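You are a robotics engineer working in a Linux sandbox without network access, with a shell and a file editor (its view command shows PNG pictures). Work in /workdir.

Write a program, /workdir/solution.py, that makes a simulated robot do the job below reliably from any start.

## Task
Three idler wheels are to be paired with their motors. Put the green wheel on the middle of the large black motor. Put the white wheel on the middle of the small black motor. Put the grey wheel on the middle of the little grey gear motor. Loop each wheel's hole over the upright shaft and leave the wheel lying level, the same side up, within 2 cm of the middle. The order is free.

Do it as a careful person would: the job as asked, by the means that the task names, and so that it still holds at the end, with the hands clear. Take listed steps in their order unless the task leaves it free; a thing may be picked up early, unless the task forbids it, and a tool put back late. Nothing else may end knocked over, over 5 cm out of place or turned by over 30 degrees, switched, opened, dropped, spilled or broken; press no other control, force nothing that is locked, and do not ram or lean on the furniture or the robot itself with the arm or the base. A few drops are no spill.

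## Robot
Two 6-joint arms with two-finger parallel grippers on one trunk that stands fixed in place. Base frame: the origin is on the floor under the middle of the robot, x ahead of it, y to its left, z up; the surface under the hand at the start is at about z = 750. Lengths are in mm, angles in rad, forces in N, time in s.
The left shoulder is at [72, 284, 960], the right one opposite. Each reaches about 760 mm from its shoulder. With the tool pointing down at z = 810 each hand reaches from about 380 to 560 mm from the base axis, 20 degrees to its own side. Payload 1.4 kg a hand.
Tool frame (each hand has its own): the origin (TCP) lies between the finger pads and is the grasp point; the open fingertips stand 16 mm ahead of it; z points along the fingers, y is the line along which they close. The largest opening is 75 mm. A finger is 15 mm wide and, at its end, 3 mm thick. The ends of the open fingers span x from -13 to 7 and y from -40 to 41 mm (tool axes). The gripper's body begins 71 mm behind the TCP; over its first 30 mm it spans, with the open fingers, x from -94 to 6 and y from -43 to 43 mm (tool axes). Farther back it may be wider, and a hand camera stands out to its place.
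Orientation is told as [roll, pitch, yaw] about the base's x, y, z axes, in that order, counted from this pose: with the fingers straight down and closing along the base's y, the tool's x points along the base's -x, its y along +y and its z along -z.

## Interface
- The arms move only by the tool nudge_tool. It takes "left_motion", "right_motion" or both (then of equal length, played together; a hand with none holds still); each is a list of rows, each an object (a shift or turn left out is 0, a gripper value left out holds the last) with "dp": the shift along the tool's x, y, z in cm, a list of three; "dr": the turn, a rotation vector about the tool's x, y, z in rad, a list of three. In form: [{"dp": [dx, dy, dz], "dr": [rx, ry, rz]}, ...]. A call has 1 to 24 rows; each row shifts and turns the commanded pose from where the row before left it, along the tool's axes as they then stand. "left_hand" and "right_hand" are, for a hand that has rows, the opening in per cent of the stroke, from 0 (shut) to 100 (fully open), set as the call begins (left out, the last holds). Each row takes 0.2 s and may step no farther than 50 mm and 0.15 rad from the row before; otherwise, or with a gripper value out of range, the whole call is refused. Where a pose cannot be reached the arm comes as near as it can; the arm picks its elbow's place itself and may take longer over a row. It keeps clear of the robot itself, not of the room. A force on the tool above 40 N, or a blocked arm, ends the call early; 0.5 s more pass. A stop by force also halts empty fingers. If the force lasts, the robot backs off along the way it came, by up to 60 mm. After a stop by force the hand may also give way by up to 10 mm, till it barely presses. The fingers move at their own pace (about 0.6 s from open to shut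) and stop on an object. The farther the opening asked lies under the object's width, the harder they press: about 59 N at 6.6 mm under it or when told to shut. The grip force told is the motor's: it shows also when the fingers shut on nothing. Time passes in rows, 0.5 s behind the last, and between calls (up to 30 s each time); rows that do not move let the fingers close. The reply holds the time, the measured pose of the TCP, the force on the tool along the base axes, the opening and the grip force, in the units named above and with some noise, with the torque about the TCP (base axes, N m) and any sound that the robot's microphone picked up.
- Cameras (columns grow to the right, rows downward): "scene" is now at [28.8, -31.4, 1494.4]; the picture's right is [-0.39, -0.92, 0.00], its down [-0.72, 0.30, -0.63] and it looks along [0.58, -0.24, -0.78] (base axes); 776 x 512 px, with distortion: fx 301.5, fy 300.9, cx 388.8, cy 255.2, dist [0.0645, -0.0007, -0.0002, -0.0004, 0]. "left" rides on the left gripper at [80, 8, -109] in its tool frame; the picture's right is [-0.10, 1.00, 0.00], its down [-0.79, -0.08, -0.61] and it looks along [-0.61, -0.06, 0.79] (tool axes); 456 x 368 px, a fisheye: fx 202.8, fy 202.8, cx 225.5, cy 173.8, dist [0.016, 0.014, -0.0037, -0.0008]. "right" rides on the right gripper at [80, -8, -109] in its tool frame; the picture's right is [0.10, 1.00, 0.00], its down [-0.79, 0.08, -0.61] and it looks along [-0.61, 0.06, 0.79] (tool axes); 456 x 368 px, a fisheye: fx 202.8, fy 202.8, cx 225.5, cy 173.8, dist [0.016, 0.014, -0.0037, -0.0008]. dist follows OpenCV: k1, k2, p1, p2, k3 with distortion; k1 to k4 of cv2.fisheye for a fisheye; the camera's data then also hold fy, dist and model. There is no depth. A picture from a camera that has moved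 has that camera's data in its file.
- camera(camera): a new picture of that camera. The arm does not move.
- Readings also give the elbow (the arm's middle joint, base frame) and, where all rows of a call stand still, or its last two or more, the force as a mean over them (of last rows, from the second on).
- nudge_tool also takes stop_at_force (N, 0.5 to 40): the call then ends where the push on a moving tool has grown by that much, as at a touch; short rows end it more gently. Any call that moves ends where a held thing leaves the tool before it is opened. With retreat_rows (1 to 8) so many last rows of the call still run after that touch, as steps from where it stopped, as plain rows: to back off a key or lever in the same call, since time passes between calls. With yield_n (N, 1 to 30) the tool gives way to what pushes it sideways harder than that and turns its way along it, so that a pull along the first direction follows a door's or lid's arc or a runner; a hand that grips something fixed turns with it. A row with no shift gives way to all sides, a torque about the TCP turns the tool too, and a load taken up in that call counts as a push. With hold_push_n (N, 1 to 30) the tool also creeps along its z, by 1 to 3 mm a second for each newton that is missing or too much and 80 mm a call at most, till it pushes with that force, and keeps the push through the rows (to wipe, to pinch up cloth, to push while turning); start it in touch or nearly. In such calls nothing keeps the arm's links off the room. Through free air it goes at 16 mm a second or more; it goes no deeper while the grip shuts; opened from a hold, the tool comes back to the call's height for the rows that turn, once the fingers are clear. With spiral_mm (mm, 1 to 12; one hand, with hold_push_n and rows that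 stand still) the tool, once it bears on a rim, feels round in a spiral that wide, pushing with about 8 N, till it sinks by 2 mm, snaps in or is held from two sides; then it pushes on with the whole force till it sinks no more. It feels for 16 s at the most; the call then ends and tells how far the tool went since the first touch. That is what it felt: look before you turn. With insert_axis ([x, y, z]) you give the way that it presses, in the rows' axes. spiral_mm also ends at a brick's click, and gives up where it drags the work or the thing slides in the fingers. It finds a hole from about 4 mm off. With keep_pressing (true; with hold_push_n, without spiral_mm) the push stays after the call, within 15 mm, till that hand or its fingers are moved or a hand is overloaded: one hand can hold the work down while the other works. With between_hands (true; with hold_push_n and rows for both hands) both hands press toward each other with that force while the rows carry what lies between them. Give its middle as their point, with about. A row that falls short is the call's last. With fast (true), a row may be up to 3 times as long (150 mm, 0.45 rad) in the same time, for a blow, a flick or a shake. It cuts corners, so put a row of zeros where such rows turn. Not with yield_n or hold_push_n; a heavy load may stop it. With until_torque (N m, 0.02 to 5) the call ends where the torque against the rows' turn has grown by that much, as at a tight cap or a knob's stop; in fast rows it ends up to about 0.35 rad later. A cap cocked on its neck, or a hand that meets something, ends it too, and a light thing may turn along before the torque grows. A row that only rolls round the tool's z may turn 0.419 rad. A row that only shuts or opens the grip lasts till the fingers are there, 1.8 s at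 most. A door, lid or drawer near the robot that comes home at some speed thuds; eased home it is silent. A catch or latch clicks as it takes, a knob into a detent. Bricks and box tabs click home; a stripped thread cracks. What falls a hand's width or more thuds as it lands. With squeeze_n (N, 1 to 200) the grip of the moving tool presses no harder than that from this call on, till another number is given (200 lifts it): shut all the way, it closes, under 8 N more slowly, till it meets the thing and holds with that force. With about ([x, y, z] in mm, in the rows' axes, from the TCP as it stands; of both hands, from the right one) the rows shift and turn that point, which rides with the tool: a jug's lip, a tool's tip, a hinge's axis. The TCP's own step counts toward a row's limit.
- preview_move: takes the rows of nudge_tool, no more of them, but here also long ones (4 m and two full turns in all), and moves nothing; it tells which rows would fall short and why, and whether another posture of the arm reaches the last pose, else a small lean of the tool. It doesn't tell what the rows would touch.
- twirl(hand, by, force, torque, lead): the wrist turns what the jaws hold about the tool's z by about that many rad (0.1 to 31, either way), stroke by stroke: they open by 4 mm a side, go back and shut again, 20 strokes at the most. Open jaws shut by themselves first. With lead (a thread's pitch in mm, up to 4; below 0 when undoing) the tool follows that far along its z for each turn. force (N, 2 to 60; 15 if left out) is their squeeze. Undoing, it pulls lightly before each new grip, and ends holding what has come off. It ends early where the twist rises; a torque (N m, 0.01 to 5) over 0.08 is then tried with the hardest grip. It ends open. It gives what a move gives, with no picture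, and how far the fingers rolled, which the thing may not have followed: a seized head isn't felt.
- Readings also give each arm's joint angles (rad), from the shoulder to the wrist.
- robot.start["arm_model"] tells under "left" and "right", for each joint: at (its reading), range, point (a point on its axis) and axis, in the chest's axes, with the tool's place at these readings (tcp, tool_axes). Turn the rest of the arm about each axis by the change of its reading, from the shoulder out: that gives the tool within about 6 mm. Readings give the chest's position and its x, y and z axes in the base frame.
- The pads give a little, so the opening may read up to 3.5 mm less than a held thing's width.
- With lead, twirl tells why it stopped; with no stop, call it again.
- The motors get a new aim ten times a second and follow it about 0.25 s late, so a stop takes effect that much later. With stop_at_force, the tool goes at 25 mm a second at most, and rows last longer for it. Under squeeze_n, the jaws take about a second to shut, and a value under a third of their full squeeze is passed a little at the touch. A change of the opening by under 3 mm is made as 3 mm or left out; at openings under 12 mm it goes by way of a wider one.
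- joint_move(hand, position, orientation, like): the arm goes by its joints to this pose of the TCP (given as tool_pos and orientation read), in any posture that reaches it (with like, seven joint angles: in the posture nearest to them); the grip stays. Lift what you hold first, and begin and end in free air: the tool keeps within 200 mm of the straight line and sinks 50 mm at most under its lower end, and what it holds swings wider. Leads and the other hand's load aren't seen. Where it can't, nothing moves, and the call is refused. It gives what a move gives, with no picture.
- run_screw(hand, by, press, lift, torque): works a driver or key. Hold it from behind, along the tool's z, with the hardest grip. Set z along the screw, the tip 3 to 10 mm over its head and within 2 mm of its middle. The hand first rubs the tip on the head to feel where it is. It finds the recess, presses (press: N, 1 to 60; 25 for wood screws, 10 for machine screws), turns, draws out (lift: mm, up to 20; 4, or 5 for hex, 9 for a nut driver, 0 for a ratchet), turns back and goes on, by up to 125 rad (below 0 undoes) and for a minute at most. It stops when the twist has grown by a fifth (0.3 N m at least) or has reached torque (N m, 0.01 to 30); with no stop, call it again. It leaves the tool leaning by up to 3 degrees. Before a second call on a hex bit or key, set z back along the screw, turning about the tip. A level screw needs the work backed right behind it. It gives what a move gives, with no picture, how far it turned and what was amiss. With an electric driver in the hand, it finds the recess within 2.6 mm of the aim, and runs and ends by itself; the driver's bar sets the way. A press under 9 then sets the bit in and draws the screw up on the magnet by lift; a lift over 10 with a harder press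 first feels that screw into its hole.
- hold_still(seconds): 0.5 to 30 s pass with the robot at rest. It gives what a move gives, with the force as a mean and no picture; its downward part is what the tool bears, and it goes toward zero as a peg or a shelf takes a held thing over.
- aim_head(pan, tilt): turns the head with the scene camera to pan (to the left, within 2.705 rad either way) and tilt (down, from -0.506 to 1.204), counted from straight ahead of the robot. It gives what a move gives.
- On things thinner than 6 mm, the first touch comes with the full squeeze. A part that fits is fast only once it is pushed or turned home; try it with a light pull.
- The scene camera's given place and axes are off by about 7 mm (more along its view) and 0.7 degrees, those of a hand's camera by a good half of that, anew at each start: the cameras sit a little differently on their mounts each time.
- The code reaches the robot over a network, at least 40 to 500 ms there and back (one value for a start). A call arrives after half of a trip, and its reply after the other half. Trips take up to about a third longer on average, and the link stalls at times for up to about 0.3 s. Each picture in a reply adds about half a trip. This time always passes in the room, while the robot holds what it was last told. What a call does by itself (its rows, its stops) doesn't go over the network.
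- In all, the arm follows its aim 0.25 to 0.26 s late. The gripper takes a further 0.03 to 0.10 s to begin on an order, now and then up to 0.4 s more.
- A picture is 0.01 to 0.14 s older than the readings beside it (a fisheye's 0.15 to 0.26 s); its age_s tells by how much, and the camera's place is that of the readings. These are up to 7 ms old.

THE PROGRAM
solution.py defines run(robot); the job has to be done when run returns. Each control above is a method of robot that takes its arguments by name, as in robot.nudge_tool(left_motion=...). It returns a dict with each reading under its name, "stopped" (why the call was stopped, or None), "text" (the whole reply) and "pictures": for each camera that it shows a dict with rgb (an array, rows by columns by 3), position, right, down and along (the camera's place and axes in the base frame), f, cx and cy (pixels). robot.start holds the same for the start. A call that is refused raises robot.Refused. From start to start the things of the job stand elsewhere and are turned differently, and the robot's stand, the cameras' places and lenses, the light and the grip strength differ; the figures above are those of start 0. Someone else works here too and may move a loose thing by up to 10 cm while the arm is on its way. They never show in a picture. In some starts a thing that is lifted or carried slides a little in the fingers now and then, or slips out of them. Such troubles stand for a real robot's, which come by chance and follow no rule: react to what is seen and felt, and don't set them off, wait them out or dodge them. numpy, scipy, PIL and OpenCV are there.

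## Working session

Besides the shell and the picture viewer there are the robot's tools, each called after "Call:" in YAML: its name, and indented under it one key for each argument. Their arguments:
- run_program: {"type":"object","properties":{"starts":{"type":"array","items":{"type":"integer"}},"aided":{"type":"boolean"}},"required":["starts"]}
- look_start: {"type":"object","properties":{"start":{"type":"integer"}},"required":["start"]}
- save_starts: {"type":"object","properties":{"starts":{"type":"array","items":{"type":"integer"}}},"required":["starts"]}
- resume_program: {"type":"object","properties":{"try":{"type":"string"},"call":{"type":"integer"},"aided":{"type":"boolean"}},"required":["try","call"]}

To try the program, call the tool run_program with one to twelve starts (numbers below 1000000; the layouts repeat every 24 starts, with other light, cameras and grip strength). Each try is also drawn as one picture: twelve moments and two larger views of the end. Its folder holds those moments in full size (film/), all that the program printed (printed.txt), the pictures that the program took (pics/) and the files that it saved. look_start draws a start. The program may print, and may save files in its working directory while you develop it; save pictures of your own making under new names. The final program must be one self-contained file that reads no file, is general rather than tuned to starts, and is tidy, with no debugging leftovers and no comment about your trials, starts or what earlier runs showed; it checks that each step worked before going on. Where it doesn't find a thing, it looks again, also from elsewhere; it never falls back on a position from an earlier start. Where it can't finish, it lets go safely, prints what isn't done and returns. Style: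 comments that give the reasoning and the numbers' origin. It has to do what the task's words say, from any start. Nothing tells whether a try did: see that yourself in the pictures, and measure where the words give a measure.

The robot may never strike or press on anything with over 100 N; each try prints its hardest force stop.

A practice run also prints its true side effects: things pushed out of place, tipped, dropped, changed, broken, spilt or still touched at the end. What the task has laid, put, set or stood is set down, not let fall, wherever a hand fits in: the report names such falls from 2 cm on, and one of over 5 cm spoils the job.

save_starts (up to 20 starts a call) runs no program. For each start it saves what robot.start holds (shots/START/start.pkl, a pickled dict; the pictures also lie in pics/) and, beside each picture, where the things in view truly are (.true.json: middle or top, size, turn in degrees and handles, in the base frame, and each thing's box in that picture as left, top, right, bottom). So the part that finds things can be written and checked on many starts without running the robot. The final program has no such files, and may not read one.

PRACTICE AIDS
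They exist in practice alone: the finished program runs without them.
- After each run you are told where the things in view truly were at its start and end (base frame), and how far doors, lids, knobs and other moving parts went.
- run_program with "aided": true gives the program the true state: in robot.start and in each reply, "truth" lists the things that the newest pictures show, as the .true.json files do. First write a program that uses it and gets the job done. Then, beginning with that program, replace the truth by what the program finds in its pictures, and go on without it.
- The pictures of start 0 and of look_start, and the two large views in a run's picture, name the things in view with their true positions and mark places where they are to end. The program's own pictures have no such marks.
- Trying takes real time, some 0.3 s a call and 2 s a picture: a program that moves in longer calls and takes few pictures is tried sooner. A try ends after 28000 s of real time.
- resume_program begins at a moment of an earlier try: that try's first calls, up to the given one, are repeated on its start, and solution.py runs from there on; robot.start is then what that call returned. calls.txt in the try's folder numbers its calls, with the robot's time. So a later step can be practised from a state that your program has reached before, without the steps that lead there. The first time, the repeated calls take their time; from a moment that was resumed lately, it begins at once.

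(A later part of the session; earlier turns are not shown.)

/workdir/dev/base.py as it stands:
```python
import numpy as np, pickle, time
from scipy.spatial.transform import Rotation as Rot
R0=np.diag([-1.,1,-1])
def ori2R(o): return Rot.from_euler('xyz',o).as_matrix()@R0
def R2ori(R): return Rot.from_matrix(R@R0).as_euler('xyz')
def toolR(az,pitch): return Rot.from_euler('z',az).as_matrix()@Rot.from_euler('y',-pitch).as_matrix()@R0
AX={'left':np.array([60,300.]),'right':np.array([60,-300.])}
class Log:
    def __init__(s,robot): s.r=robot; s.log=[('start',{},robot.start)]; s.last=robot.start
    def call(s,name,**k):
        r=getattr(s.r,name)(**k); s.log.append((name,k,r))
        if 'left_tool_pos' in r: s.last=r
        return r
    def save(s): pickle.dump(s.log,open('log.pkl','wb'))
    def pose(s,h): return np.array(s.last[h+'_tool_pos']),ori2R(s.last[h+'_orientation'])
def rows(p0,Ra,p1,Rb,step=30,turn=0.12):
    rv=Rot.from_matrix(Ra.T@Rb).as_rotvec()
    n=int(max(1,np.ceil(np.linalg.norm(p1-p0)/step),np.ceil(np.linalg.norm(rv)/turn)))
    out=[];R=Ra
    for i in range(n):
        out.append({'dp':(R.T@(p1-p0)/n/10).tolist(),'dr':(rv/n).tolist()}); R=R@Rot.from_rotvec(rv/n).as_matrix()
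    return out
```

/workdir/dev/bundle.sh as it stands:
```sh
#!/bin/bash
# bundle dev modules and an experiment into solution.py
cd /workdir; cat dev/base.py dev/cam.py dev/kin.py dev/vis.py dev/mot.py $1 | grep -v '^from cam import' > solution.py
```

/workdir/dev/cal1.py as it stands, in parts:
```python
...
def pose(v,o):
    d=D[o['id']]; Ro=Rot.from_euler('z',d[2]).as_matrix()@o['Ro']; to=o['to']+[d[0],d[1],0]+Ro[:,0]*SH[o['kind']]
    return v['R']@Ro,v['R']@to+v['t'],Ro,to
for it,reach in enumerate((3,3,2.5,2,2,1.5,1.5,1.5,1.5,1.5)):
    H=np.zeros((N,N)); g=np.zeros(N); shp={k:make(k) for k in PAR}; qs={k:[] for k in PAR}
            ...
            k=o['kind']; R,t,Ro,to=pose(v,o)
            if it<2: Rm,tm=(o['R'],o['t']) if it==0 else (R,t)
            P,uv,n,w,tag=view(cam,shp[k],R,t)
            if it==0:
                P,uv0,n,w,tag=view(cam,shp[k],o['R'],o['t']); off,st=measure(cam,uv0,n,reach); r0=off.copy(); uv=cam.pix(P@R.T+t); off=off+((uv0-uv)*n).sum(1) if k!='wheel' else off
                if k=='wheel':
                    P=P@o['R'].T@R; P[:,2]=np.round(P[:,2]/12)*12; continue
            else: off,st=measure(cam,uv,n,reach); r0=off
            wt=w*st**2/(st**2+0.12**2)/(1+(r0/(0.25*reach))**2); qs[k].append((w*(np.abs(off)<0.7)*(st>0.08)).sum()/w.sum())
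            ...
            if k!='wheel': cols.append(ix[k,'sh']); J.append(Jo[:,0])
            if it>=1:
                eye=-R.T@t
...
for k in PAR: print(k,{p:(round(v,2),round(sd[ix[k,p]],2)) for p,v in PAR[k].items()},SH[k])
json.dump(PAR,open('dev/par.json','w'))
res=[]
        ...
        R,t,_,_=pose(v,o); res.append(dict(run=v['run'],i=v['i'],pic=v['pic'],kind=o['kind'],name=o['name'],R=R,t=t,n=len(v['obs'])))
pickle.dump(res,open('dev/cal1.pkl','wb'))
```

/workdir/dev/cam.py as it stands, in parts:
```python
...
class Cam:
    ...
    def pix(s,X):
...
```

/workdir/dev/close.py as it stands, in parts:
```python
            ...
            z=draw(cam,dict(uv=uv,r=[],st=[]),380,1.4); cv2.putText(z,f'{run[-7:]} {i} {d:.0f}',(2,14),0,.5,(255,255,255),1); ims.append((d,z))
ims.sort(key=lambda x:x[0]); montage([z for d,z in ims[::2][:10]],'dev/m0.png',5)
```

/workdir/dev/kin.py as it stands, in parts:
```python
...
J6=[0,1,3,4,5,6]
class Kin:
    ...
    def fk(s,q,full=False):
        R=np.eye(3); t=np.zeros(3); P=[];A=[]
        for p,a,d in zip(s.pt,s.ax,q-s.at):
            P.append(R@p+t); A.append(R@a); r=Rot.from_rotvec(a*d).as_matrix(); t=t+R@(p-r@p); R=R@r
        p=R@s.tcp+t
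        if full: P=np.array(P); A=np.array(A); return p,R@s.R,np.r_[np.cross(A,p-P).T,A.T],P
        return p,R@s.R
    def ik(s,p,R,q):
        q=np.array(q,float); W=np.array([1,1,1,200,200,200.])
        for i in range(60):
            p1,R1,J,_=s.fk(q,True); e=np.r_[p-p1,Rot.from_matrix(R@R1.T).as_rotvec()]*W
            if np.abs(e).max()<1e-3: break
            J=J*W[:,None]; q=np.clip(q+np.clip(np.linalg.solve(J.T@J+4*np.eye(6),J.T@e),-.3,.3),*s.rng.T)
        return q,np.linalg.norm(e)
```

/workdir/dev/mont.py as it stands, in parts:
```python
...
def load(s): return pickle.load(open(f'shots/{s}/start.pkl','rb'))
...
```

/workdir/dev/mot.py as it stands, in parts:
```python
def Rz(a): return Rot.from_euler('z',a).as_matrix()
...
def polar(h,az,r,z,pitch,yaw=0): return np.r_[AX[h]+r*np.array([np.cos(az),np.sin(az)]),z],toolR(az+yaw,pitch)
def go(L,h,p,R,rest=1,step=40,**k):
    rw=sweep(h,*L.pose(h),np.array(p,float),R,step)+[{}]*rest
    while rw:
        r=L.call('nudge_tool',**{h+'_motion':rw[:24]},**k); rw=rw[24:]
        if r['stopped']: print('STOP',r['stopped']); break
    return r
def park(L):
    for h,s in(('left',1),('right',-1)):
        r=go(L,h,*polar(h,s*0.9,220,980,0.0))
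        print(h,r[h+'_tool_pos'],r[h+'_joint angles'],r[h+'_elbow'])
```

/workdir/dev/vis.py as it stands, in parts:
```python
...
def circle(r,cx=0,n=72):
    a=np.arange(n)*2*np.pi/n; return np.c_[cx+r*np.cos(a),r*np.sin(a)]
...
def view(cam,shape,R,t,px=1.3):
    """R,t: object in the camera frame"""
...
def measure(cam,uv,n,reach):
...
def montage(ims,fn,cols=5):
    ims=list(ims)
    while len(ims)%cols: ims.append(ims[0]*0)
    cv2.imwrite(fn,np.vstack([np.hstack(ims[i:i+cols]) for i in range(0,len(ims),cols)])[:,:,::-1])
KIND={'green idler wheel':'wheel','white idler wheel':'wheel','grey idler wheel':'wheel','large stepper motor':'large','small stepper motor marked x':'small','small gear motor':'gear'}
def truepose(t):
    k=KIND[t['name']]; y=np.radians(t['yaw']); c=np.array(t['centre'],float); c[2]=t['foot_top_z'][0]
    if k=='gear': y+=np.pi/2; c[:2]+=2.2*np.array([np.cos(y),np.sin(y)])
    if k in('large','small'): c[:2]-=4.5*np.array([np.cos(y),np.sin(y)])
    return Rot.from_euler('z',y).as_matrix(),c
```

```bash
cd /workdir; python - <<'E'
s=open('dev/cal1.py').read()
a=s.index("            if it==0:\n"); b=s.index("            else: off,st=measure")
s=s[:a]+'''            if it<2:
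                Rf=o['R']
                if k=='wheel': Rf=Rot.align_vectors([Rf[:,2]],[R[:,2]])[0].as_matrix()@R
                P,uv0,n,w,tag=view(cam,shp[k],Rf,o['t']); off,st=measure(cam,uv0,n,reach); r0=off.copy(); uv=cam.pix(P@R.T+t); off=off+((uv0-uv)*n).sum(1)
'''+s[b:]
s=s.replace("(3,3,2.5,2,2,1.5,1.5,1.5,1.5,1.5)","(2,2,2,2,1.5,1.5,1.5,1.5)").replace("if it>=1:","if it>=2:")
open('dev/cal1.py','w').write(s)
import json; p=json.load(open('dev/par.json')); p['wheel']=dict(r=27.7,h=12,rh=10.9); json.dump(p,open('dev/par.json','w'))
E
python dev/cal0.py runs/007* runs/004*; python dev/cal1.py | sed 's/np.float64//g'
```

```text
wheel 121 0.9186855156615064
large 37 0.8607545148159944
small 75 0.8907212950940984
gear 73 0.8776702104155718
[60, 76, 26, 4, 0]
0 {'wheel': (0.749), 'large': (0.776), 'small': (0.788), 'gear': (0.811)} 0.8683671548027336 [0.22 0.23 0.  ]
1 {'wheel': (0.898), 'large': (0.857), 'small': (0.88), 'gear': (0.862)} 0.005137253474953836 [0.22 0.23 0.  ]
2 {'wheel': (0.902), 'large': (0.856), 'small': (0.879), 'gear': (0.864)} 0.42773656545765404 [0.14 0.12 0.  ]
3 {'wheel': (0.91), 'large': (0.856), 'small': (0.88), 'gear': (0.865)} 0.09249938943825431 [0.13 0.12 0.  ]
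4 {'wheel': (0.918), 'large': (0.862), 'small': (0.886), 'gear': (0.872)} 0.054544898817869364 [0.12 0.11 0.  ]
5 {'wheel': (0.918), 'large': (0.861), 'small': (0.886), 'gear': (0.87)} 0.03972139579577642 [0.12 0.11 0.  ]
6 {'wheel': (0.918), 'large': (0.862), 'small': (0.886), 'gear': (0.87)} 0.026376430709580824 [0.11 0.11 0.  ]
7 {'wheel': (0.917), 'large': (0.861), 'small': (0.886), 'gear': (0.87)} 0.015726699561864312 [0.11 0.11 0.  ]
wheel {'r': ((27.94), (0.03)), 'h': ((11.96), (0.04)), 'rh': ((11.19), (0.03))} 0
large {'a': ((28.26), (0.07)), 'c': ((8.22), (0.05)), 'c2': ((7.62), (0.04)), 'z0': ((6.49), (0.08)), 'z1': ((43.56), (0.12)), 'h': ((48.61), (0.12)), 'rb': ((13.28), (0.04)), 'hb': ((49.92), (0.13)), 'rs': ((3.77), (0.04)), 'hs': ((66.45), (0.17))} -0.2986613676252203
small {'a': ((20.9), (0.02)), 'c': ((6.16), (0.04)), 'c2': ((5.62), (0.02)), 'z0': ((6.67), (0.05)), 'z1': ((32.95), (0.05)), 'h': ((37.81), (0.05)), 'rb': ((9.73), (0.03)), 'hb': ((39.16), (0.05)), 'rs': ((2.48), (0.02)), 'hs': ((59.27), (0.08))} 0.1174077770898325
gear {'r': ((15.77), (0.03)), 'rt': ((15.53), (0.03)), 'z0': ((0.33), (0.1)), 'h': ((23.08), (0.08)), 'off': ((3.96), (0.05)), 'rs': ((5.93), (0.04)), 'rh': ((5.42), (0.04)), 'h0': ((30.0), (1.0)), 'hs': ((38.15), (0.09)), 'ear': ((22.07), (0.07)), 'ew': ((3.36), (0.04)), 'he': ((22.77), (0.09)), 'bi': ((14.04), (0.06)), 'bx': ((19.98), (0.04)), 'bw': ((7.22), (0.04)), 'b0': ((3.05), (0.12)), 'b1': ((18.56), (0.1))} -0.38272845132259814
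```

```bash
cd /workdir; cat > dev/bore.py <<'E'
import pickle,sys
sys.path.insert(0,'dev')
from vis import *
res=[r for r in pickle.load(open('dev/cal1.pkl','rb')) if r['kind']=='wheel']
def el(r): e=-r['R'].T@r['t']; return np.degrees(np.arcsin(e[2]/np.linalg.norm(e)))
res=[r for r in res if el(r)>44 and np.linalg.norm(r['t'])<200]; res.sort(key=lambda r:-el(r)); ims=[]
for r in res[:15]:
    cam=Cam(r['pic']); g=(np.arange(380)-189.5)*0.07; X,Y=np.meshgrid(g,g); e=-r['R'].T@r['t']; e=e/(e[2]-0); 
    eye=-r['R'].T@r['t']; c=eye[:2]*(1-(eye[2]-5)/(eye[2]-8))
    P=np.stack([X,Y,X*0+5],-1); uv=cam.pix(P@r['R'].T+r['t']).astype(np.float32)
    z=cv2.remap(cam.rgb,uv,None,cv2.INTER_CUBIC); z=np.clip((z/255.)**0.7*290,0,255).astype(np.uint8)
    for rad,zz,col in((7.5,5,(0,255,255)),(7.5,0,(255,0,0)),(11.1,12,(0,0,255))):
        Q=np.c_[circle(rad,0,36),np.full(36,zz)]; Q=eye+(Q-eye)*((5-eye[2])/(zz-eye[2]))
        for q in Q: cv2.circle(z,(int(q[0]/.07+189.5),int(q[1]/.07+189.5)),1,col,-1)
    cv2.putText(z,f"{r['name'][:5]} {el(r):.0f} {np.linalg.norm(r['t']):.0f}",(2,14),0,.5,(255,0,0),1); ims.append(z)
montage(ims,'dev/m0.png',5)
E
python dev/bore.py
```

```text
(no output)
```

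View /workdir/dev/m0.png

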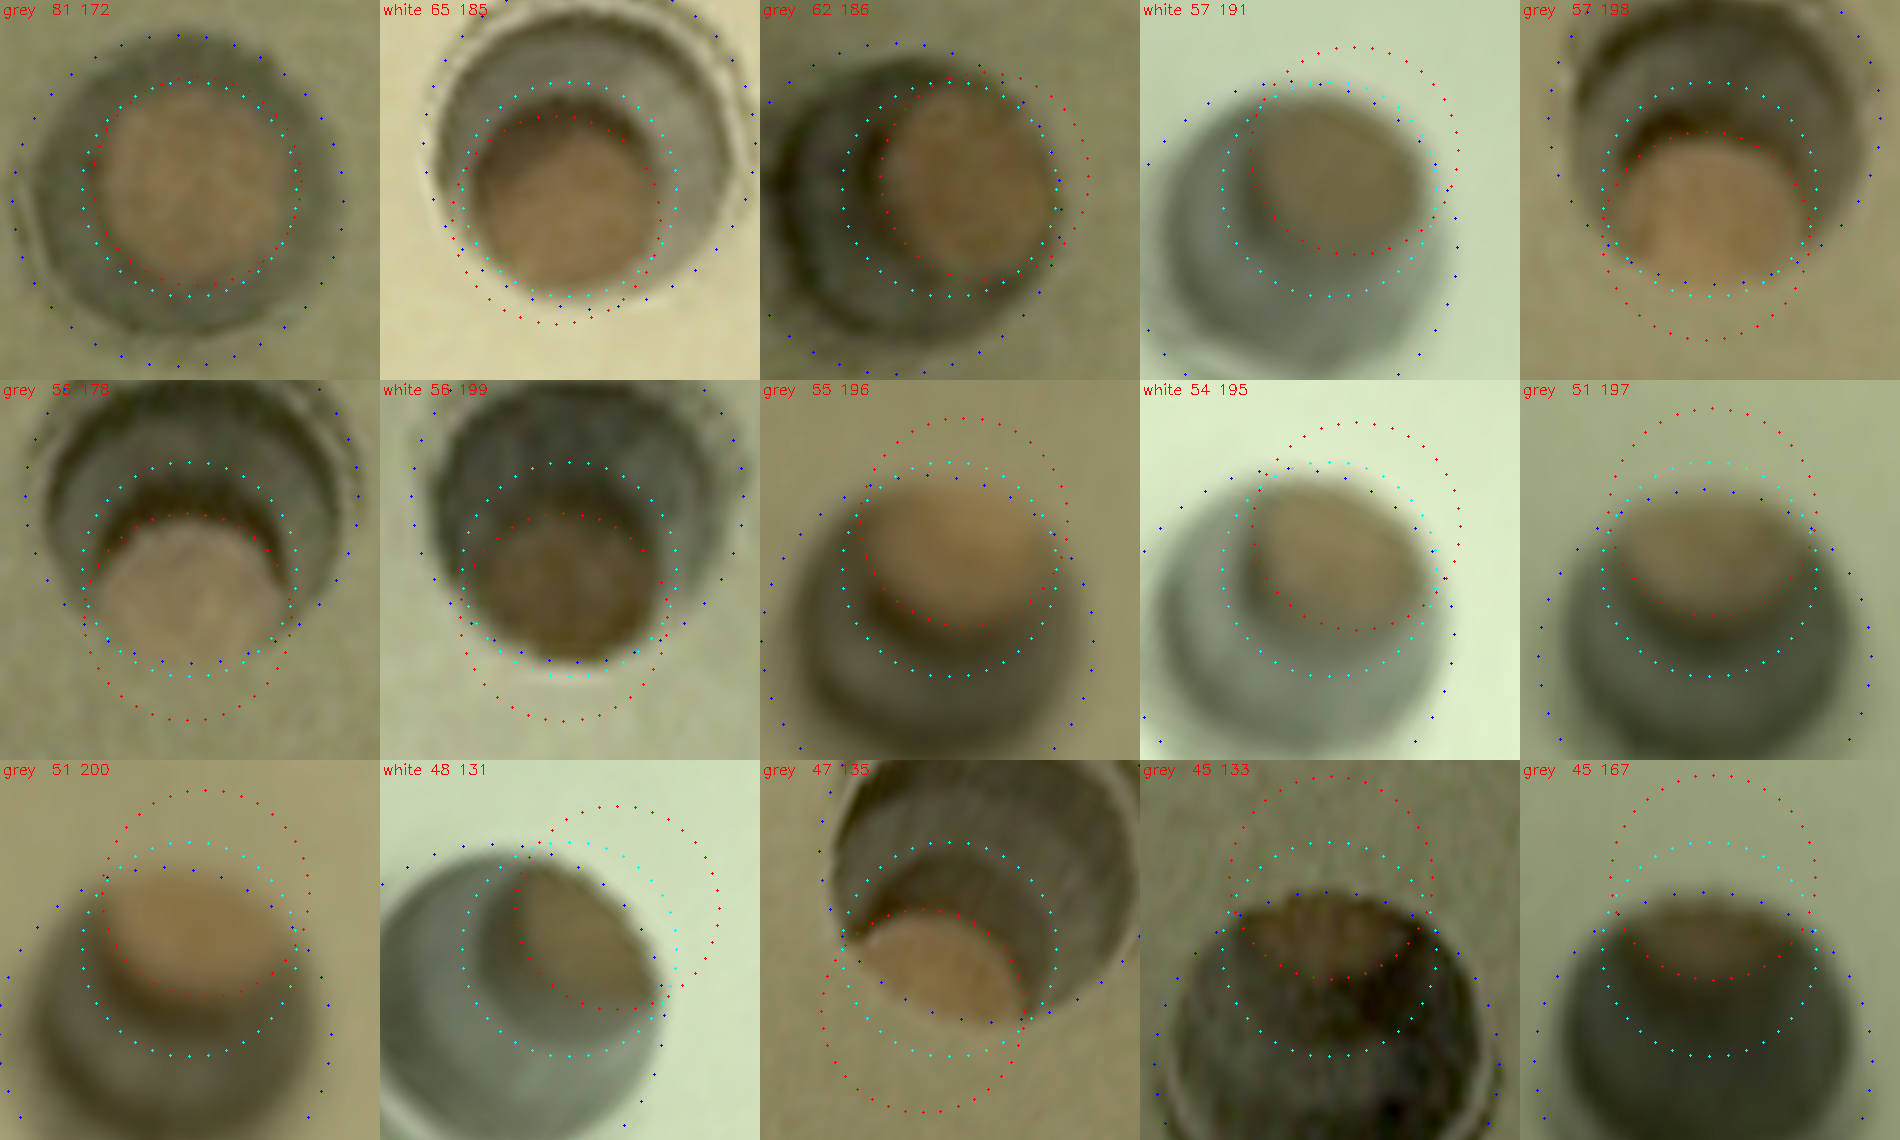

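```bash
cd /workdir; cat > dev/boom.py <<'E'
import json,numpy as np,pickle
names=['green idler wheel','large stepper motor','white idler wheel','small stepper motor marked x','grey idler wheel','small gear motor']
ALL={}
for s in range(24):
    T={}
    for c in ['scene','left','right']:
        for t in json.load(open(f'shots/{s}/pics/000_{c}.true.json'))['things']: T[t['name']]=t
    ALL[s]=T
    b=None
    if 'boom turntable' in T: b=np.array(T['boom turntable']['pivot'][:2])
    elif 'boom signal wire' in T: b=np.array(T['boom signal wire']['centre'][:2])+[23,-25]
    P=np.array([T[n]['centre'][:2] for n in names])
    D=np.linalg.norm(P[:,None]-P,axis=2)+np.eye(6)*999; i,j=np.unravel_index(D.argmin(),D.shape)
    print(s,b,[(n.split()[0]+n.split()[1][0],(p-b).astype(int).tolist()) for n,p in zip(names,P) if b is not None and np.linalg.norm(p-b)<230],'closest',i,j,int(D.min()))
pickle.dump(ALL,open('dev/all.pkl','wb'))
E
python dev/boom.py; python - <<'E'
import pickle,numpy as np,cv2
log=pickle.load(open('/workdir/runs/006_start24/log.pkl','rb')); log2=pickle.load(open('/workdir/runs/006_start27/log.pkl','rb'))
ims=[p['rgb'] for n,k,r in log if n=='camera' for c,p in r['pictures'].items()]; im2=[p['rgb'] for n,k,r in log2 if n=='camera' for c,p in r['pictures'].items()]
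f=lambda im,x,y,h: cv2.resize(im[max(y-h,0):y+h,max(x-h,0):x+h],(480,480),interpolation=cv2.INTER_CUBIC)
cv2.imwrite('/workdir/dev/m0.png',np.hstack([f(ims[0],570,230,100),f(im2[0],300,190,100),f(ims[4],130,140,130)[::-1,::-1],f(im2[3],330,180,125)[::-1,::-1]])[:,:,::-1])
E
```

```text
0 [ 558. -408.] [('greeni', [20, 116]), ('larges', [-215, -31]), ('whitei', [-103, 173])] closest 2 4 108
1 [ 608. -358.] [] closest 0 3 78
2 [ 558. -358.] [('greeni', [-102, 93]), ('larges', [-191, 82])] closest 0 1 89
3 [707. 188.] [('greeni', [-90, 118]), ('larges', [-140, -53])] closest 0 3 122
4 [ 658. -408.] [('greeni', [-36, 112]), ('smalls', [-47, 223])] closest 0 3 111
5 [ 608. -358.] [] closest 3 5 77
6 [ 608. -408.] [('greeni', [-2, 121]), ('larges', [-174, 69])] closest 2 4 135
7 [ 558. -408.] [('greeni', [-77, 121])] closest 3 5 101
8 [ 658. -458.] [] closest 2 5 88
9 [ 608. -408.] [('greeni', [-107, 89])] closest 4 5 102
10 [ 608. -458.] [] closest 3 5 98
11 [ 608. -458.] [] closest 0 3 87
12 [ 608. -358.] [('greeni', [-84, 114]), ('larges', [-209, -4])] closest 2 4 108
13 [ 558. -358.] [] closest 3 5 91
14 [ 558. -408.] [('greeni', [56, 145])] closest 3 5 85
15 [ 608. -458.] [] closest 3 5 138
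16 [ 558. -458.] [] closest 0 3 130
17 [ 558. -458.] [('greeni', [-3, 133]), ('larges', [-178, 69])] closest 2 4 122
18 [ 608. -408.] [] closest 3 5 109
19 [ 558. -358.] [] closest 3 5 91
20 [ 558. -458.] [('larges', [-184, 51])] closest 2 4 92
21 None [] closest 2 5 119
22 [ 558. -408.] [] closest 4 5 123
23 [ 558. -358.] [('greeni', [11, 120]), ('larges', [-180, 38])] closest 2 4 102
```

View /workdir/dev/m0.png

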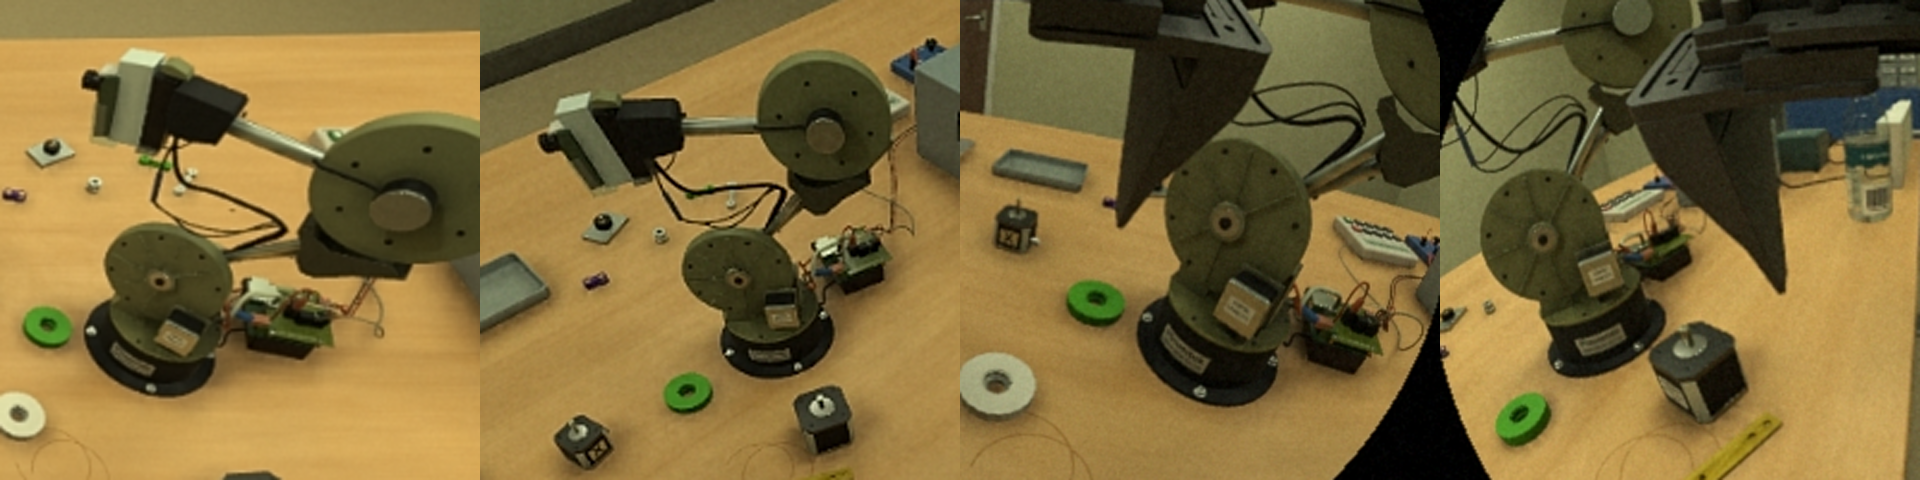

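```bash
cd /workdir; cat > dev/exp5.py <<'E'
np.set_printoptions(precision=2,suppress=True,linewidth=200)
def run(robot):
    L=Log(robot); rng=np.random.default_rng(0)
    try:
        park(L); L.call('aim_head',pan=0.0,tilt=0.9); L.call('hold_still',seconds=0.5); r=L.call('camera',camera='scene')
        T={t['name']:t for t in r['truth'] if t['name'] in KIND}; p=truepose(T['small gear motor'])[1]
        h=min(AX,key=lambda h:np.linalg.norm(p[:2]-AX[h])); az=np.arctan2(*(p[:2]-AX[h])[::-1]); rad=np.linalg.norm(p[:2]-AX[h])
        pi=0.55 if rad<590 else 0.75
        go(L,h,*polar(h,az,380,920,0.5)); go(L,h,*polar(h,az,rad-10,835,pi)); R=L.pose(h)[1]; F=Rz(az)
        def legs(*ls):
            rw=[]
            for d,st in ls:
                d=F@np.array(d,float); n=int(np.ceil(np.linalg.norm(d)/st)); rw+=[{'dp':(R.T@d/n/10).tolist()}]*n
            rw+=[{}]
            while rw: L.call('nudge_tool',**{h+'_motion':rw[:24]}); rw=rw[24:]
        legs(([0,12,40],20),([0,-12,-20],8),([0,0,-20],4)); p0=L.pose(h)[0]
        cur=np.zeros(3); out=[]
        for speed in(2,4,8,16):
            for i in range(10):
                new=np.r_[rng.uniform(-1.5,1.5,2),rng.uniform(-5,5)]
                legs((new-cur+[0,12,40],25),([0,-12,-16],10),([0,0,-24],speed)); cur=new
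                e=F.T@(L.pose(h)[0]-p0)-cur; L.call('camera',camera=h) if speed in(4,8) else 0; out.append((speed,len(L.log)-1,cur,e))
            e=np.array([o[3] for o in out if o[0]==speed]); print('speed',speed,'mean',e.mean(0),'sd',e.std(0))
        for st in (1,2,4):
            legs((-cur+[0,12,50],25),([0,-12,-16],10),([0,0,-24],4)); cur=np.array([0,0,10.]); es=[]
            for i in range(16//st):
                es.append(F.T@(L.pose(h)[0]-p0)-cur); legs(([0,0,-st],4)); cur=cur+[0,0,-st]
            es=np.array(es); print('steps',st,'rad',es[:,0],'lat',es[:,1],'z',es[:,2],sep='\n ')
        pickle.dump(out,open('out.pkl','wb'))
    finally: L.save()
E
dev/bundle.sh dev/exp5.py
```

```text
(no output)
```

Call:
run_program:
  starts: [19,10]
  aided: true

```text
start 19: the program ran to its end; ended at 187 s after 99 calls; force stops 0; side effects: none; picture: runs/008_start19/film.png
truly, at the start (base frame, mm): green idler wheel middle [552.0, 133.0, 756.0], turned 38.0 degrees; large stepper motor middle [356.0, -34.0, 775.0], turned -166.0 degrees; white idler wheel middle [345.0, 258.0, 756.0], turned 73.0 degrees; small stepper motor marked x middle [531.0, 258.0, 770.0], turned 113.0 degrees; grey idler wheel middle [432.0, 361.0, 756.0], turned -69.0 degrees; small gear motor middle [622.0, 271.0, 763.0], turned 4.0 degrees; yellow motor strap middle [348.0, 44.0, 752.0], turned 63.0 degrees; brown prototype board middle [350.0, 120.0, 752.0], turned 59.0 degrees; black cable clip middle [334.0, 179.0, 755.0], turned 63.0 degrees; boom signal wire middle [535.0, -333.0, 980.0]; boom servo wire middle [547.0, -338.0, 966.0]; press lever middle [616.0, 530.0, 1031.0], turned to -0.0 degrees (shut 0.0, open 125.0)
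truly, at the end (base frame, mm): green idler wheel middle [552.0, 133.0, 756.0], turned 38.0 degrees; large stepper motor middle [356.0, -34.0, 775.0], turned -166.0 degrees; white idler wheel middle [345.0, 258.0, 756.0], turned 73.0 degrees; small stepper motor marked x middle [596.0, 196.0, 770.0], turned 109.0 degrees; grey idler wheel middle [432.0, 361.0, 756.0], turned -69.0 degrees; small gear motor middle [622.0, 271.0, 763.0], turned 4.0 degrees; gear motor shaft middle [622.0, 273.0, 783.0], turned to 0.0 degrees (shut 0.0, open 360.0); shaft of the small stepper motor marked x middle [598.0, 192.0, 800.0], turned to -0.0 degrees (shut 0.0, open 360.0); mug middle [770.0, 310.0, 797.0], turned 60.0 degrees; tight bore of the green idler wheel middle [552.0, 133.0, 758.0], slid to 0.0 (shut 0.0, open 5.0); press ram middle [690.0, 490.0, 903.0], slid to 0.0 (shut 0.0, open 34.0); parts scale middle [825.0, 110.0, 759.0], turned 90.0 degrees; water bottle middle [310.0, -700.0, 854.0], turned 90.0 degrees; black cable clip middle [334.0, 179.0, 755.0], turned 63.0 degrees; brown prototype board middle [350.0, 120.0, 752.0], turned 59.0 degrees; ball bearing middle [915.0, 250.0, 753.0], turned 90.0 degrees
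truly, parts that move: press lever turns from 0 (shut) to 125 (open) degrees: -0 at the start, -0 to -0 on the way, -0 at the end; boom upper link turns from 0 (shut) to 20 (open) degrees: -0 at the start, -0 to -0 on the way, -0 at the end; boom forearm turns from 0 (shut) to 25 (open) degrees: 0 at the start, 0 to 0 on the way, 0 at the end; boom turntable turns from 0 (shut) to 20 (open) degrees: -0 at the start, -0 to -0 on the way, -0 at the end; press ram slides from 0 (shut) to 34 (open) mm: 0 at the start, 0 to 0 on the way, 0 at the end; gear motor shaft turns from 0 (shut) to 360 (open) degrees: 0 at the start, 0 to 0 on the way, 0 at the end; shaft of the small stepper motor marked x turns from 0 (shut) to 360 (open) degrees: -0 at the start, -0 to -0 on the way, -0 at the end; tight bore of the green idler wheel slides from 0 (shut) to 5 (open) mm: 0 at the start, 0 to 0 on the way, 0 at the end
left [194.9, 473.2, 983.1] [-0.902, -0.04, 0.0, 1.85, 1.323, 1.578, -0.01] [66.0, 306.9, 1224.1]
right [198.8, -475.4, 979.4] [-0.901, -0.016, 0.0, 1.845, 1.314, 1.574, 0.002] [70.1, -312.1, 1224.1]
speed 2 mean [-1.28  0.02 -5.98] sd [0.9  0.57 2.55]
speed 4 mean [-2.99 -0.72 -8.27] sd [0.6  0.25 0.99]
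speed 8 mean [-2.79 -1.53 -8.16] sd [0.49 0.86 0.46]
speed 16 mean [-2.31 -2.55 -9.22] sd [0.78 0.57 1.92]
steps
 1
 rad
 [-3.41 -3.01 -3.01 -2.62 -2.51 -2.01 -3.02 -2.73 -2.32 -3.12 -2.82 -2.92 -3.12 -2.31 -2.11 -3.1 ]
 lat
 [-4.07 -4.15 -4.15 -3.93 -4.12 -4.1  -3.75 -3.63 -3.81 -3.85 -3.84 -3.84 -3.85 -4.11 -4.11 -4.35]
 z
 [-13.  -12.1 -11.2 -11.3 -11.5 -10.5 -11.2 -10.7 -10.9 -11.4 -10.7 -10.7 -12.6 -11.5 -11.2 -12. ]
steps
 2
 rad
 [-2.84 -2.84 -2.35 -2.24 -1.83 -1.44 -2.52 -1.83]
 lat
 [-3.34 -3.34 -3.22 -3.51 -3.69 -3.37 -3.82 -3.69]
 z
 [-12.  -10.2  -9.5 -10.6 -10.  -11.1 -11.7 -10.7]
steps
 4
 rad
 [-2.55 -2.83 -1.9  -2.11]
 lat
 [-3.23 -3.64 -4.2  -4.01]
 z
 [-11.3 -11.3 -10.5 -10.3]

start 10: the program ran to its end; ended at 187 s after 99 calls; force stops 0; side effects: none; picture: runs/008_start10/film.png
truly, at the start (base frame, mm): green idler wheel middle [626.0, -183.0, 756.0], turned 142.0 degrees; large stepper motor middle [325.0, -214.0, 775.0], turned -119.0 degrees; white idler wheel middle [383.0, 134.0, 756.0], turned 134.0 degrees; small stepper motor marked x middle [629.0, 80.0, 770.0], turned -137.0 degrees; grey idler wheel middle [538.0, 216.0, 756.0], turned 91.0 degrees; small gear motor middle [703.0, 145.0, 763.0], turned -32.0 degrees; tight bore of the white idler wheel middle [383.0, 134.0, 758.0], slid to 0.0 (shut 0.0, open 5.0); boom upper link middle [562.0, -539.0, 987.0], turned to -0.0 degrees (shut 0.0, open 20.0); black cable clip middle [384.0, -8.0, 755.0], turned 63.0 degrees; boom forearm middle [567.0, -508.0, 1056.0], turned to 0.0 degrees (shut 0.0, open 25.0); boom signal wire middle [585.0, -433.0, 980.0]; boom servo wire middle [597.0, -438.0, 966.0]; boom turntable middle [607.0, -449.0, 852.0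], turned to -0.0 degrees (shut 0.0, open 20.0); brown prototype board middle [400.0, -66.0, 752.0], turned 59.0 degrees; bottle cap middle [360.0, -800.0, 966.0], turned 90.0 degrees; boom video cable middle [631.0, -444.0, 980.0]
truly, at the end (base frame, mm): green idler wheel middle [626.0, -183.0, 756.0], turned 142.0 degrees; large stepper motor middle [325.0, -214.0, 775.0], turned -119.0 degrees; white idler wheel middle [383.0, 134.0, 756.0], turned 134.0 degrees; small stepper motor marked x middle [629.0, 80.0, 770.0], turned -137.0 degrees; grey idler wheel middle [538.0, 216.0, 756.0], turned 91.0 degrees; small gear motor middle [703.0, 145.0, 763.0], turned -32.0 degrees; gear motor shaft middle [704.0, 146.0, 783.0], turned to 0.0 degrees (shut 0.0, open 360.0); shaft of the small stepper motor marked x middle [632.0, 83.0, 800.0], turned to 0.0 degrees (shut 0.0, open 360.0); mug middle [820.0, 210.0, 797.0], turned 60.0 degrees; parts scale middle [875.0, 10.0, 759.0], turned 90.0 degrees; press ram middle [740.0, 390.0, 903.0], slid to 0.0 (shut 0.0, open 34.0); ball bearing middle [965.0, 150.0, 753.0], turned 90.0 degrees; parts scale tare button middle [961.0, 65.0, 769.0], slid to -0.0 (shut 0.0, open 2.0); tight bore of the white idler wheel middle [383.0, 134.0, 758.0], slid to 0.0 (shut 0.0, open 5.0); large stepper motor shaft middle [327.0, -210.0, 809.0], turned to 0.0 degrees (shut 0.0, open 360.0); press lever middle [666.0, 430.0, 1031.0], turned to -0.0 degrees (shut 0.0, open 125.0)
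truly, parts that move: tight bore of the white idler wheel slides from 0 (shut) to 5 (open) mm: 0 at the start, 0 to 0 on the way, 0 at the end; boom upper link turns from 0 (shut) to 20 (open) degrees: -0 at the start, -0 to -0 on the way, -0 at the end; boom forearm turns from 0 (shut) to 25 (open) degrees: 0 at the start, 0 to 0 on the way, 0 at the end; boom turntable turns from 0 (shut) to 20 (open) degrees: -0 at the start, -0 to -0 on the way, -0 at the end; large stepper motor shaft turns from 0 (shut) to 360 (open) degrees: 0 at the start, 0 to 0 on the way, 0 at the end; gear motor shaft turns from 0 (shut) to 360 (open) degrees: 0 at the start, 0 to 0 on the way, 0 at the end; press lever turns from 0 (shut) to 125 (open) degrees: -0 at the start, -0 to -0 on the way, -0 at the end; press ram slides from 0 (shut) to 34 (open) mm: 0 at the start, 0 to 0 on the way, 0 at the end
left [198.3, 473.8, 978.7] [-0.897, -0.028, 0.0, 1.857, 1.307, 1.573, 0.002] [68.0, 310.0, 1223.9]
right [200.1, -474.1, 979.6] [-0.888, -0.016, 0.0, 1.843, 1.316, 1.578, 0.007] [70.0, -311.8, 1224.1]
speed 2 mean [-1.59  0.48  6.35] sd [1.69 0.39 2.91]
speed 4 mean [-3.87  1.78 11.11] sd [1.31 0.65 4.51]
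speed 8 mean [-2.48  3.63 11.47] sd [1.01 0.66 2.84]
speed 16 mean [-0.91  4.85  8.43] sd [2.17 0.59 5.92]
steps
 1
 rad
 [-3.47 -3.35 -2.64 -2.55 -2.69 -2.52 -1.82 -1.82 -1.5  -1.5  -1.43 -1.34 -1.31 -2.55 -2.55 -2.5 ]
 lat
 [4.21 4.14 4.2  4.23 4.4  4.54 4.19 4.19 4.17 4.17 3.87 3.9  3.8  3.81 3.81 3.62]
 z
 [1.1 2.  3.3 3.1 3.3 4.2 5.5 6.4 7.5 8.5 7.9 8.9 9.8 5.9 6.8 7.7]
steps
 2
 rad
 [-2.4  -2.06 -1.72 -1.77 -1.09 -0.36 -0.27 -1.26]
 lat
 [4.05 4.34 4.22 4.41 4.16 4.13 4.15 4.02]
 z
 [ 6.8  8.2  8.9 10.5 13.  14.1 14.5 12.9]
steps
 4
 rad
 [-2.83 -3.22 -2.51 -1.31]
 lat
 [4.57 4.48 4.95 5.96]
 z
 [ 5.   5.1  9.3 12.3]
```

```bash
cd /workdir; cat > dev/rep.py <<'E'
import pickle,sys
sys.path.insert(0,'dev')
from base import *; from kin import *
np.set_printoptions(precision=2,suppress=True,linewidth=200)
run=sys.argv[1]; log=pickle.load(open(run+'/log.pkl','rb')); out=pickle.load(open(run+'/out.pkl','rb'))
h='left'; K=Kin(log[0][2],h); p=np.array(log[0][2][h+'_tool_pos']); R=ori2R(log[0][2][h+'_orientation'])
for i,(n,k,r) in enumerate(log):
    if n!='nudge_tool' or h+'_motion' not in k: continue
    for row in k[h+'_motion']:
        p=p+R@np.array(row.get('dp',[0,0,0]))*10; R=R@Rot.from_rotvec(row.get('dr',[0,0,0])).as_matrix()
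    q=np.array(r[h+'_joint angles'])[J6]; qc,e=K.ik(p,R,q)
    if i<52: print(i,len(k[h+'_motion']),np.degrees(q-qc),np.array(r[h+'_tool_pos'])-p,round(e,1),np.degrees(q[1:4]).round(1),r['clock'], [x for x in r if 'short' in x])
print(log[20][2]['text'][-900:] if 0 else '')
E
python dev/rep.py runs/008_start10; python dev/rep.py runs/008_start19 | head -32
```

```text
1 15 [ 0.16  0.19  0.03 -0.55  0.13  0.1 ] [ 1.55  1.47 -1.3 ] 0.0 [ -1.6 106.4  74.9] 3.6 []
6 14 [-0.83 -0.45 -0.43  0.6  -0.49 -0.48] [0.9  4.19 4.4 ] 0.0 [  8.  110.2  32.9] 11.7 []
7 9 [-0.08 -1.31  0.67  0.18 -0.09 -0.17] [ 0.35  1.31 10.49] 0.0 [69.4 36.3 31.1] 14.1 []
8 13 [-0.19  0.69 -0.36  0.47 -0.15 -0.28] [-1.65  2.11 -5.91] 0.0 [71.4 35.3 31.4] 17.3 []
9 19 [-0.26  0.17  0.09  0.48 -0.2  -0.33] [-1.64  2.48 -2.92] 0.0 [71.2 36.1 30.7] 21.7 []
10 20 [-0.21 -0.11  0.48  0.14 -0.2  -0.27] [-1.4   2.07 -2.15] 0.0 [69.7 37.  31.1] 26.3 []
11 19 [-0.24 -0.57 -0.03  0.6  -0.22 -0.29] [-0.32  1.82  5.56] 0.0 [70.3 35.2 31.8] 30.8 []
12 19 [-0.21 -1.1   1.85 -0.58 -0.2  -0.27] [-1.89  2.49  0.38] 0.0 [70.5 36.9 30.1] 35.2 []
13 19 [-0.22 -0.85  1.8  -0.27 -0.19 -0.27] [-3.49  2.83 -2.1 ] 0.0 [70.5 35.7 31.8] 39.6 []
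14 19 [-0.26 -1.2   2.61 -0.67 -0.19 -0.37] [-4.26  3.13 -2.04] 0.0 [68.9 39.3 29.8] 44.0 []
15 19 [-0.22 -1.67  3.35 -1.17 -0.17 -0.3 ] [-4.36  3.1  -0.7 ] 0.0 [68.8 40.5 28.5] 48.4 []
16 19 [-0.26 -1.61  2.76 -0.69 -0.23 -0.3 ] [-3.39  3.56  1.61] 0.0 [68.4 39.4 29.9] 52.9 []
17 19 [-0.34 -2.66  4.66 -1.72 -0.29 -0.36] [-5.16  4.14  1.32] 0.0 [68.2 38.9 30.5] 57.3 []
18 19 [-0.25 -3.26  5.17 -1.8  -0.23 -0.3 ] [-5.    3.91  5.4 ] 0.0 [68.3 38.8 30.3] 61.7 []
19 13 [-0.34 -3.39  5.36 -1.92 -0.29 -0.36] [-5.48  4.46  6.34] 0.0 [67.7 41.  28.6] 64.9 []
21 13 [-0.3  -3.35  4.99 -2.04 -0.26 -0.33] [-3.79  3.09  7.99] 0.0 [67.8 40.2 28.9] 68.3 []
23 13 [-0.25 -2.99  6.04 -2.31 -0.3  -0.37] [-7.12  4.77 -2.15] 0.0 [67.6 40.9 29.5] 71.7 []
25 13 [-0.34 -3.17  6.22 -2.54 -0.25 -0.44] [-6.86  5.51 -1.03] 0.0 [67.3 42.7 27.8] 75.2 []
27 13 [-0.36 -3.39  5.5  -2.4  -0.3  -0.37] [-4.3   4.25  6.27] 0.0 [67.5 41.  28.5] 78.6 []
29 13 [-0.39 -3.61  5.02 -1.81 -0.32 -0.4 ] [-3.71  4.48 10.27] 0.0 [67.8 39.  30.1] 82.0 []
31 13 [-0.38 -3.    5.86 -2.52 -0.31 -0.49] [-6.49  5.16 -1.09] 0.0 [66.9 42.4 28.3] 85.4 []
33 13 [-0.48 -3.56  5.2  -1.98 -0.42 -0.6 ] [-3.9   5.73  9.3 ] 0.0 [66.8 42.5 27.6] 88.7 []
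35 13 [-0.41 -3.63  5.82 -2.54 -0.34 -0.53] [-4.32  4.82  6.98] 0.0 [66.8 42.1 28. ] 92.2 []
37 13 [-0.45 -4.    6.28 -2.74 -0.32 -0.51] [-3.98  5.1   9.08] 0.0 [67.3 41.7 27.8] 95.5 []
39 10 [-0.57 -3.32  5.01 -2.16 -0.44 -0.64] [-2.82  6.02  8.38] 0.0 [67.3 41.7 27.8] 98.3 []
41 10 [-0.54 -3.61  6.05 -2.62 -0.42 -0.5 ] [-4.76  6.26  4.67] 0.0 [67.2 41.1 28.8] 101.1 []
43 10 [-0.58 -3.    5.36 -2.47 -0.46 -0.59] [-3.86  6.61  3.23] 0.0 [67.2 42.3 27.7] 103.9 []
45 10 [-0.56 -3.01  5.23 -2.33 -0.47 -0.54] [-3.93  6.07  4.21] 0.0 [66.9 41.4 28.8] 106.7 []
47 10 [-0.46 -3.21  4.52 -1.83 -0.4  -0.47] [-2.69  5.05  8.59] 0.0 [67.4 40.4 29. ] 109.5 []
49 10 [-0.44 -3.11  5.44 -2.34 -0.35 -0.54] [-4.26  5.92  2.64] 0.0 [67.4 40.4 29.5] 112.3 []
51 10 [-0.61 -3.19  4.71 -1.98 -0.39 -0.58] [-2.26  6.74  8.02] 0.0 [68.3 38.2 30.3] 115.1 []

1 8 [-0.12 -0.51 -0.34  0.36  0.42 -0.58] [-1.85  0.87  3.1 ] 0.0 [ -2.3 106.   75.8] 2.2 []
6 13 [ 0.1  -0.74  0.37 -0.29  0.01  0.67] [-0.06 -1.37  3.07] 0.0 [  8.8 110.6  31.3] 13.1 []
7 6 [-0.16 -1.52  1.51 -0.6  -0.41  0.26] [-1.91  0.51  6.05] 0.0 [48.9 70.8 28.8] 14.9 []
8 13 [-0.16 -0.77 -0.61  0.66 -0.12 -0.14] [ 2.19  0.31 10.05] 0.0 [49.6 68.7 30.1] 18.2 []
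9 19 [-0.12 -0.74 -0.51  0.41 -0.16 -0.09] [2.17 0.58 8.25] 0.0 [50.1 69.1 29.1] 22.6 []
10 20 [-0.05 -0.35 -0.71  0.45 -0.07 -0.16] [2.05 0.43 6.1 ] 0.0 [49.4 68.8 30.3] 27.2 []
11 19 [-0.08 -0.65 -0.12  0.05 -0.08 -0.07] [2.03 0.54 6.71] 0.0 [49.8 69.  29.6] 31.6 []
12 19 [-0.05 -0.88  0.39 -0.23 -0.06 -0.04] [1.1  0.38 6.33] 0.0 [50.2 69.6 28.6] 36.0 []
13 19 [-0.2  -0.49  0.26 -0.38 -0.09 -0.16] [1.57 1.68 4.37] 0.0 [50.  68.8 29.7] 40.5 []
14 19 [-0.03 -0.21  0.36 -0.42 -0.06 -0.03] [-0.09 -0.03  0.61] 0.0 [49.9 70.1 28.9] 44.9 []
15 19 [-0.06 -0.55  0.73 -0.67 -0.13 -0.16] [0.36 0.57 3.36] 0.0 [50.  70.8 27.8] 49.3 []
16 19 [ 0.01 -0.5   0.92 -0.97 -0.09  0.03] [-0.22 -0.05  0.66] 0.0 [49.5 70.6 28.5] 53.7 []
17 19 [-0.09 -0.64  1.02 -0.99 -0.14 -0.06] [0.21 0.21 2.28] 0.0 [49.5 69.6 29.4] 58.2 []
18 19 [ 0.02 -0.75  1.15 -1.12 -0.09  0.03] [ 0.01 -0.46  1.95] 0.0 [49.9 69.6 28.9] 62.6 []
19 13 [-0.08 -0.77  1.44 -1.22 -0.14 -0.05] [-0.71  0.24  1.21] 0.0 [50.  70.9 27.7] 65.8 []
21 13 [-0.03 -0.79  1.21 -1.15 -0.12 -0.02] [ 0.35 -0.15  2.75] 0.0 [49.9 70.4 28.1] 69.2 []
23 13 [-0.03 -0.81  1.58 -1.32 -0.06 -0.03] [-1.27  0.07  0.5 ] 0.0 [49.3 70.4 28.9] 72.6 []
25 13 [-0.02 -0.79  1.18 -1.23 -0.11 -0.  ] [-0.07 -0.35  2.22] 0.0 [49.6 70.9 27.8] 76.0 []
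27 13 [ 0.02 -0.92  1.52 -1.27 -0.03 -0.01] [-0.55 -0.4   1.84] 0.0 [49.6 70.8 28. ] 79.4 []
29 13 [-0.02 -0.99  1.67 -1.3  -0.06 -0.05] [-1.15 -0.41  1.94] 0.0 [49.6 70.3 28.6] 82.8 []
31 13 [-0.05 -0.77  1.65 -1.37 -0.06 -0.04] [-1.54 -0.53 -0.24] 0.0 [49.1 71.2 28.3] 86.2 []
33 13 [-0.02 -1.29  2.06 -1.49 -0.05 -0.02] [-1.74 -0.5   3.04] 0.0 [49.2 72.2 27. ] 89.6 []
35 13 [ 0.07 -1.08  1.63 -1.33 -0.07  0.05] [-0.65 -0.48  2.75] 0.0 [49.2 71.2 27.9] 93.0 []
37 13 [-0.02 -0.91  1.5  -1.2  -0.05 -0.04] [-0.8  -0.28  1.74] 0.0 [50.  70.9 27.6] 96.4 []
39 10 [-0.03 -0.99  1.63 -1.42 -0.06 -0.05] [-0.33  0.66  2.44] 0.0 [49.6 71.5 27.2] 99.2 []
41 10 [ 0.12 -1.06  1.69 -1.47 -0.04  0.09] [-0.83 -1.16  1.44] 0.0 [49.3 70.7 28.3] 102.0 []
43 10 [-0.   -0.98  1.76 -1.61 -0.04  0.11] [-0.36 -0.18  1.98] 0.0 [49.3 71.6 27.4] 104.8 []
45 10 [ 0.11 -0.81  1.61 -1.46  0.01  0.01] [-0.49 -0.91  1.06] 0.0 [49.  71.  28.5] 107.6 []
47 10 [ 0.11 -0.96  1.72 -1.37 -0.04  0.11] [-0.9  -1.67  1.64] 0.0 [49.4 71.1 28. ] 110.4 []
49 10 [ 0.11 -0.78  1.16 -1.04  0.01  0.06] [-0.25 -1.53  2.69] 0.0 [49.2 70.  29.2] 113.2 []
51 10 [ 0.06 -1.05  1.79 -1.35 -0.02  0.02] [-1.77 -0.28  1.49] 0.0 [49.5 70.2 28.8] 116.0 []
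```

```bash
cd /workdir; cat > dev/exp6.py <<'E'
np.set_printoptions(precision=2,suppress=True,linewidth=250)
def run(robot):
    L=Log(robot); rng=np.random.default_rng(0); h='left'; K=Kin(robot.start,h)
    try:
        go(L,'right',*polar('right',-0.9,220,980,0.0))
        far=robot.start['right_tool_pos'][0]
        rad,pi=(655,0.75)
        for rad,pi in((655,0.75),(560,0.55)):
            go(L,h,*polar(h,-0.1,400,920,0.5)); go(L,h,*polar(h,-0.1,rad,900,pi));  go(L,h,*polar(h,-0.1,rad,870,pi),step=8)
            Q=lambda: np.array(L.last[h+'_joint angles'])[J6]
            def jog(*dqs):
                p,R,J,_=K.fk(Q(),True); rw=[]
                for dq in dqs: v=J@np.radians(dq); rw.append({'dp':(R.T@v[:3]/10).tolist(),'dr':(R.T@v[3:]).tolist()})
                L.call('nudge_tool',**{h+'_motion':rw})
            E=np.eye(6); print('pose',rad,pi)
            for j,st,n in((1,.25,6),(3,.12,14),(2,.12,14),(4,.08,12),(0,.06,10)):
                q0=Q(); out=[]
                for i in range(n): jog(E[j]*st); out.append(np.degrees(Q()-q0))
                out=np.array(out); print(' ramp j',j+1,st,out[:,j],'others',np.abs(np.delete(out,j,1)).max(0))
                jog(*[-E[j]*st*n/3]*3)
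            for j in(3,2,4):
                q0=Q(); out=[]
                for i in range(7): jog(*[-E[j]*.9]*2,*[E[j]*.45]*4,E[j]*0); out.append(np.degrees(Q()-q0)-0.1*i*E[j]); jog(E[j]*.1)
                out=np.array(out); print(' cycle j',j+1,out[:,j],'others',np.abs(np.delete(out,j,1)).max(0))
    finally: L.save()
E
dev/bundle.sh dev/exp6.py
```

```text
(no output)
```

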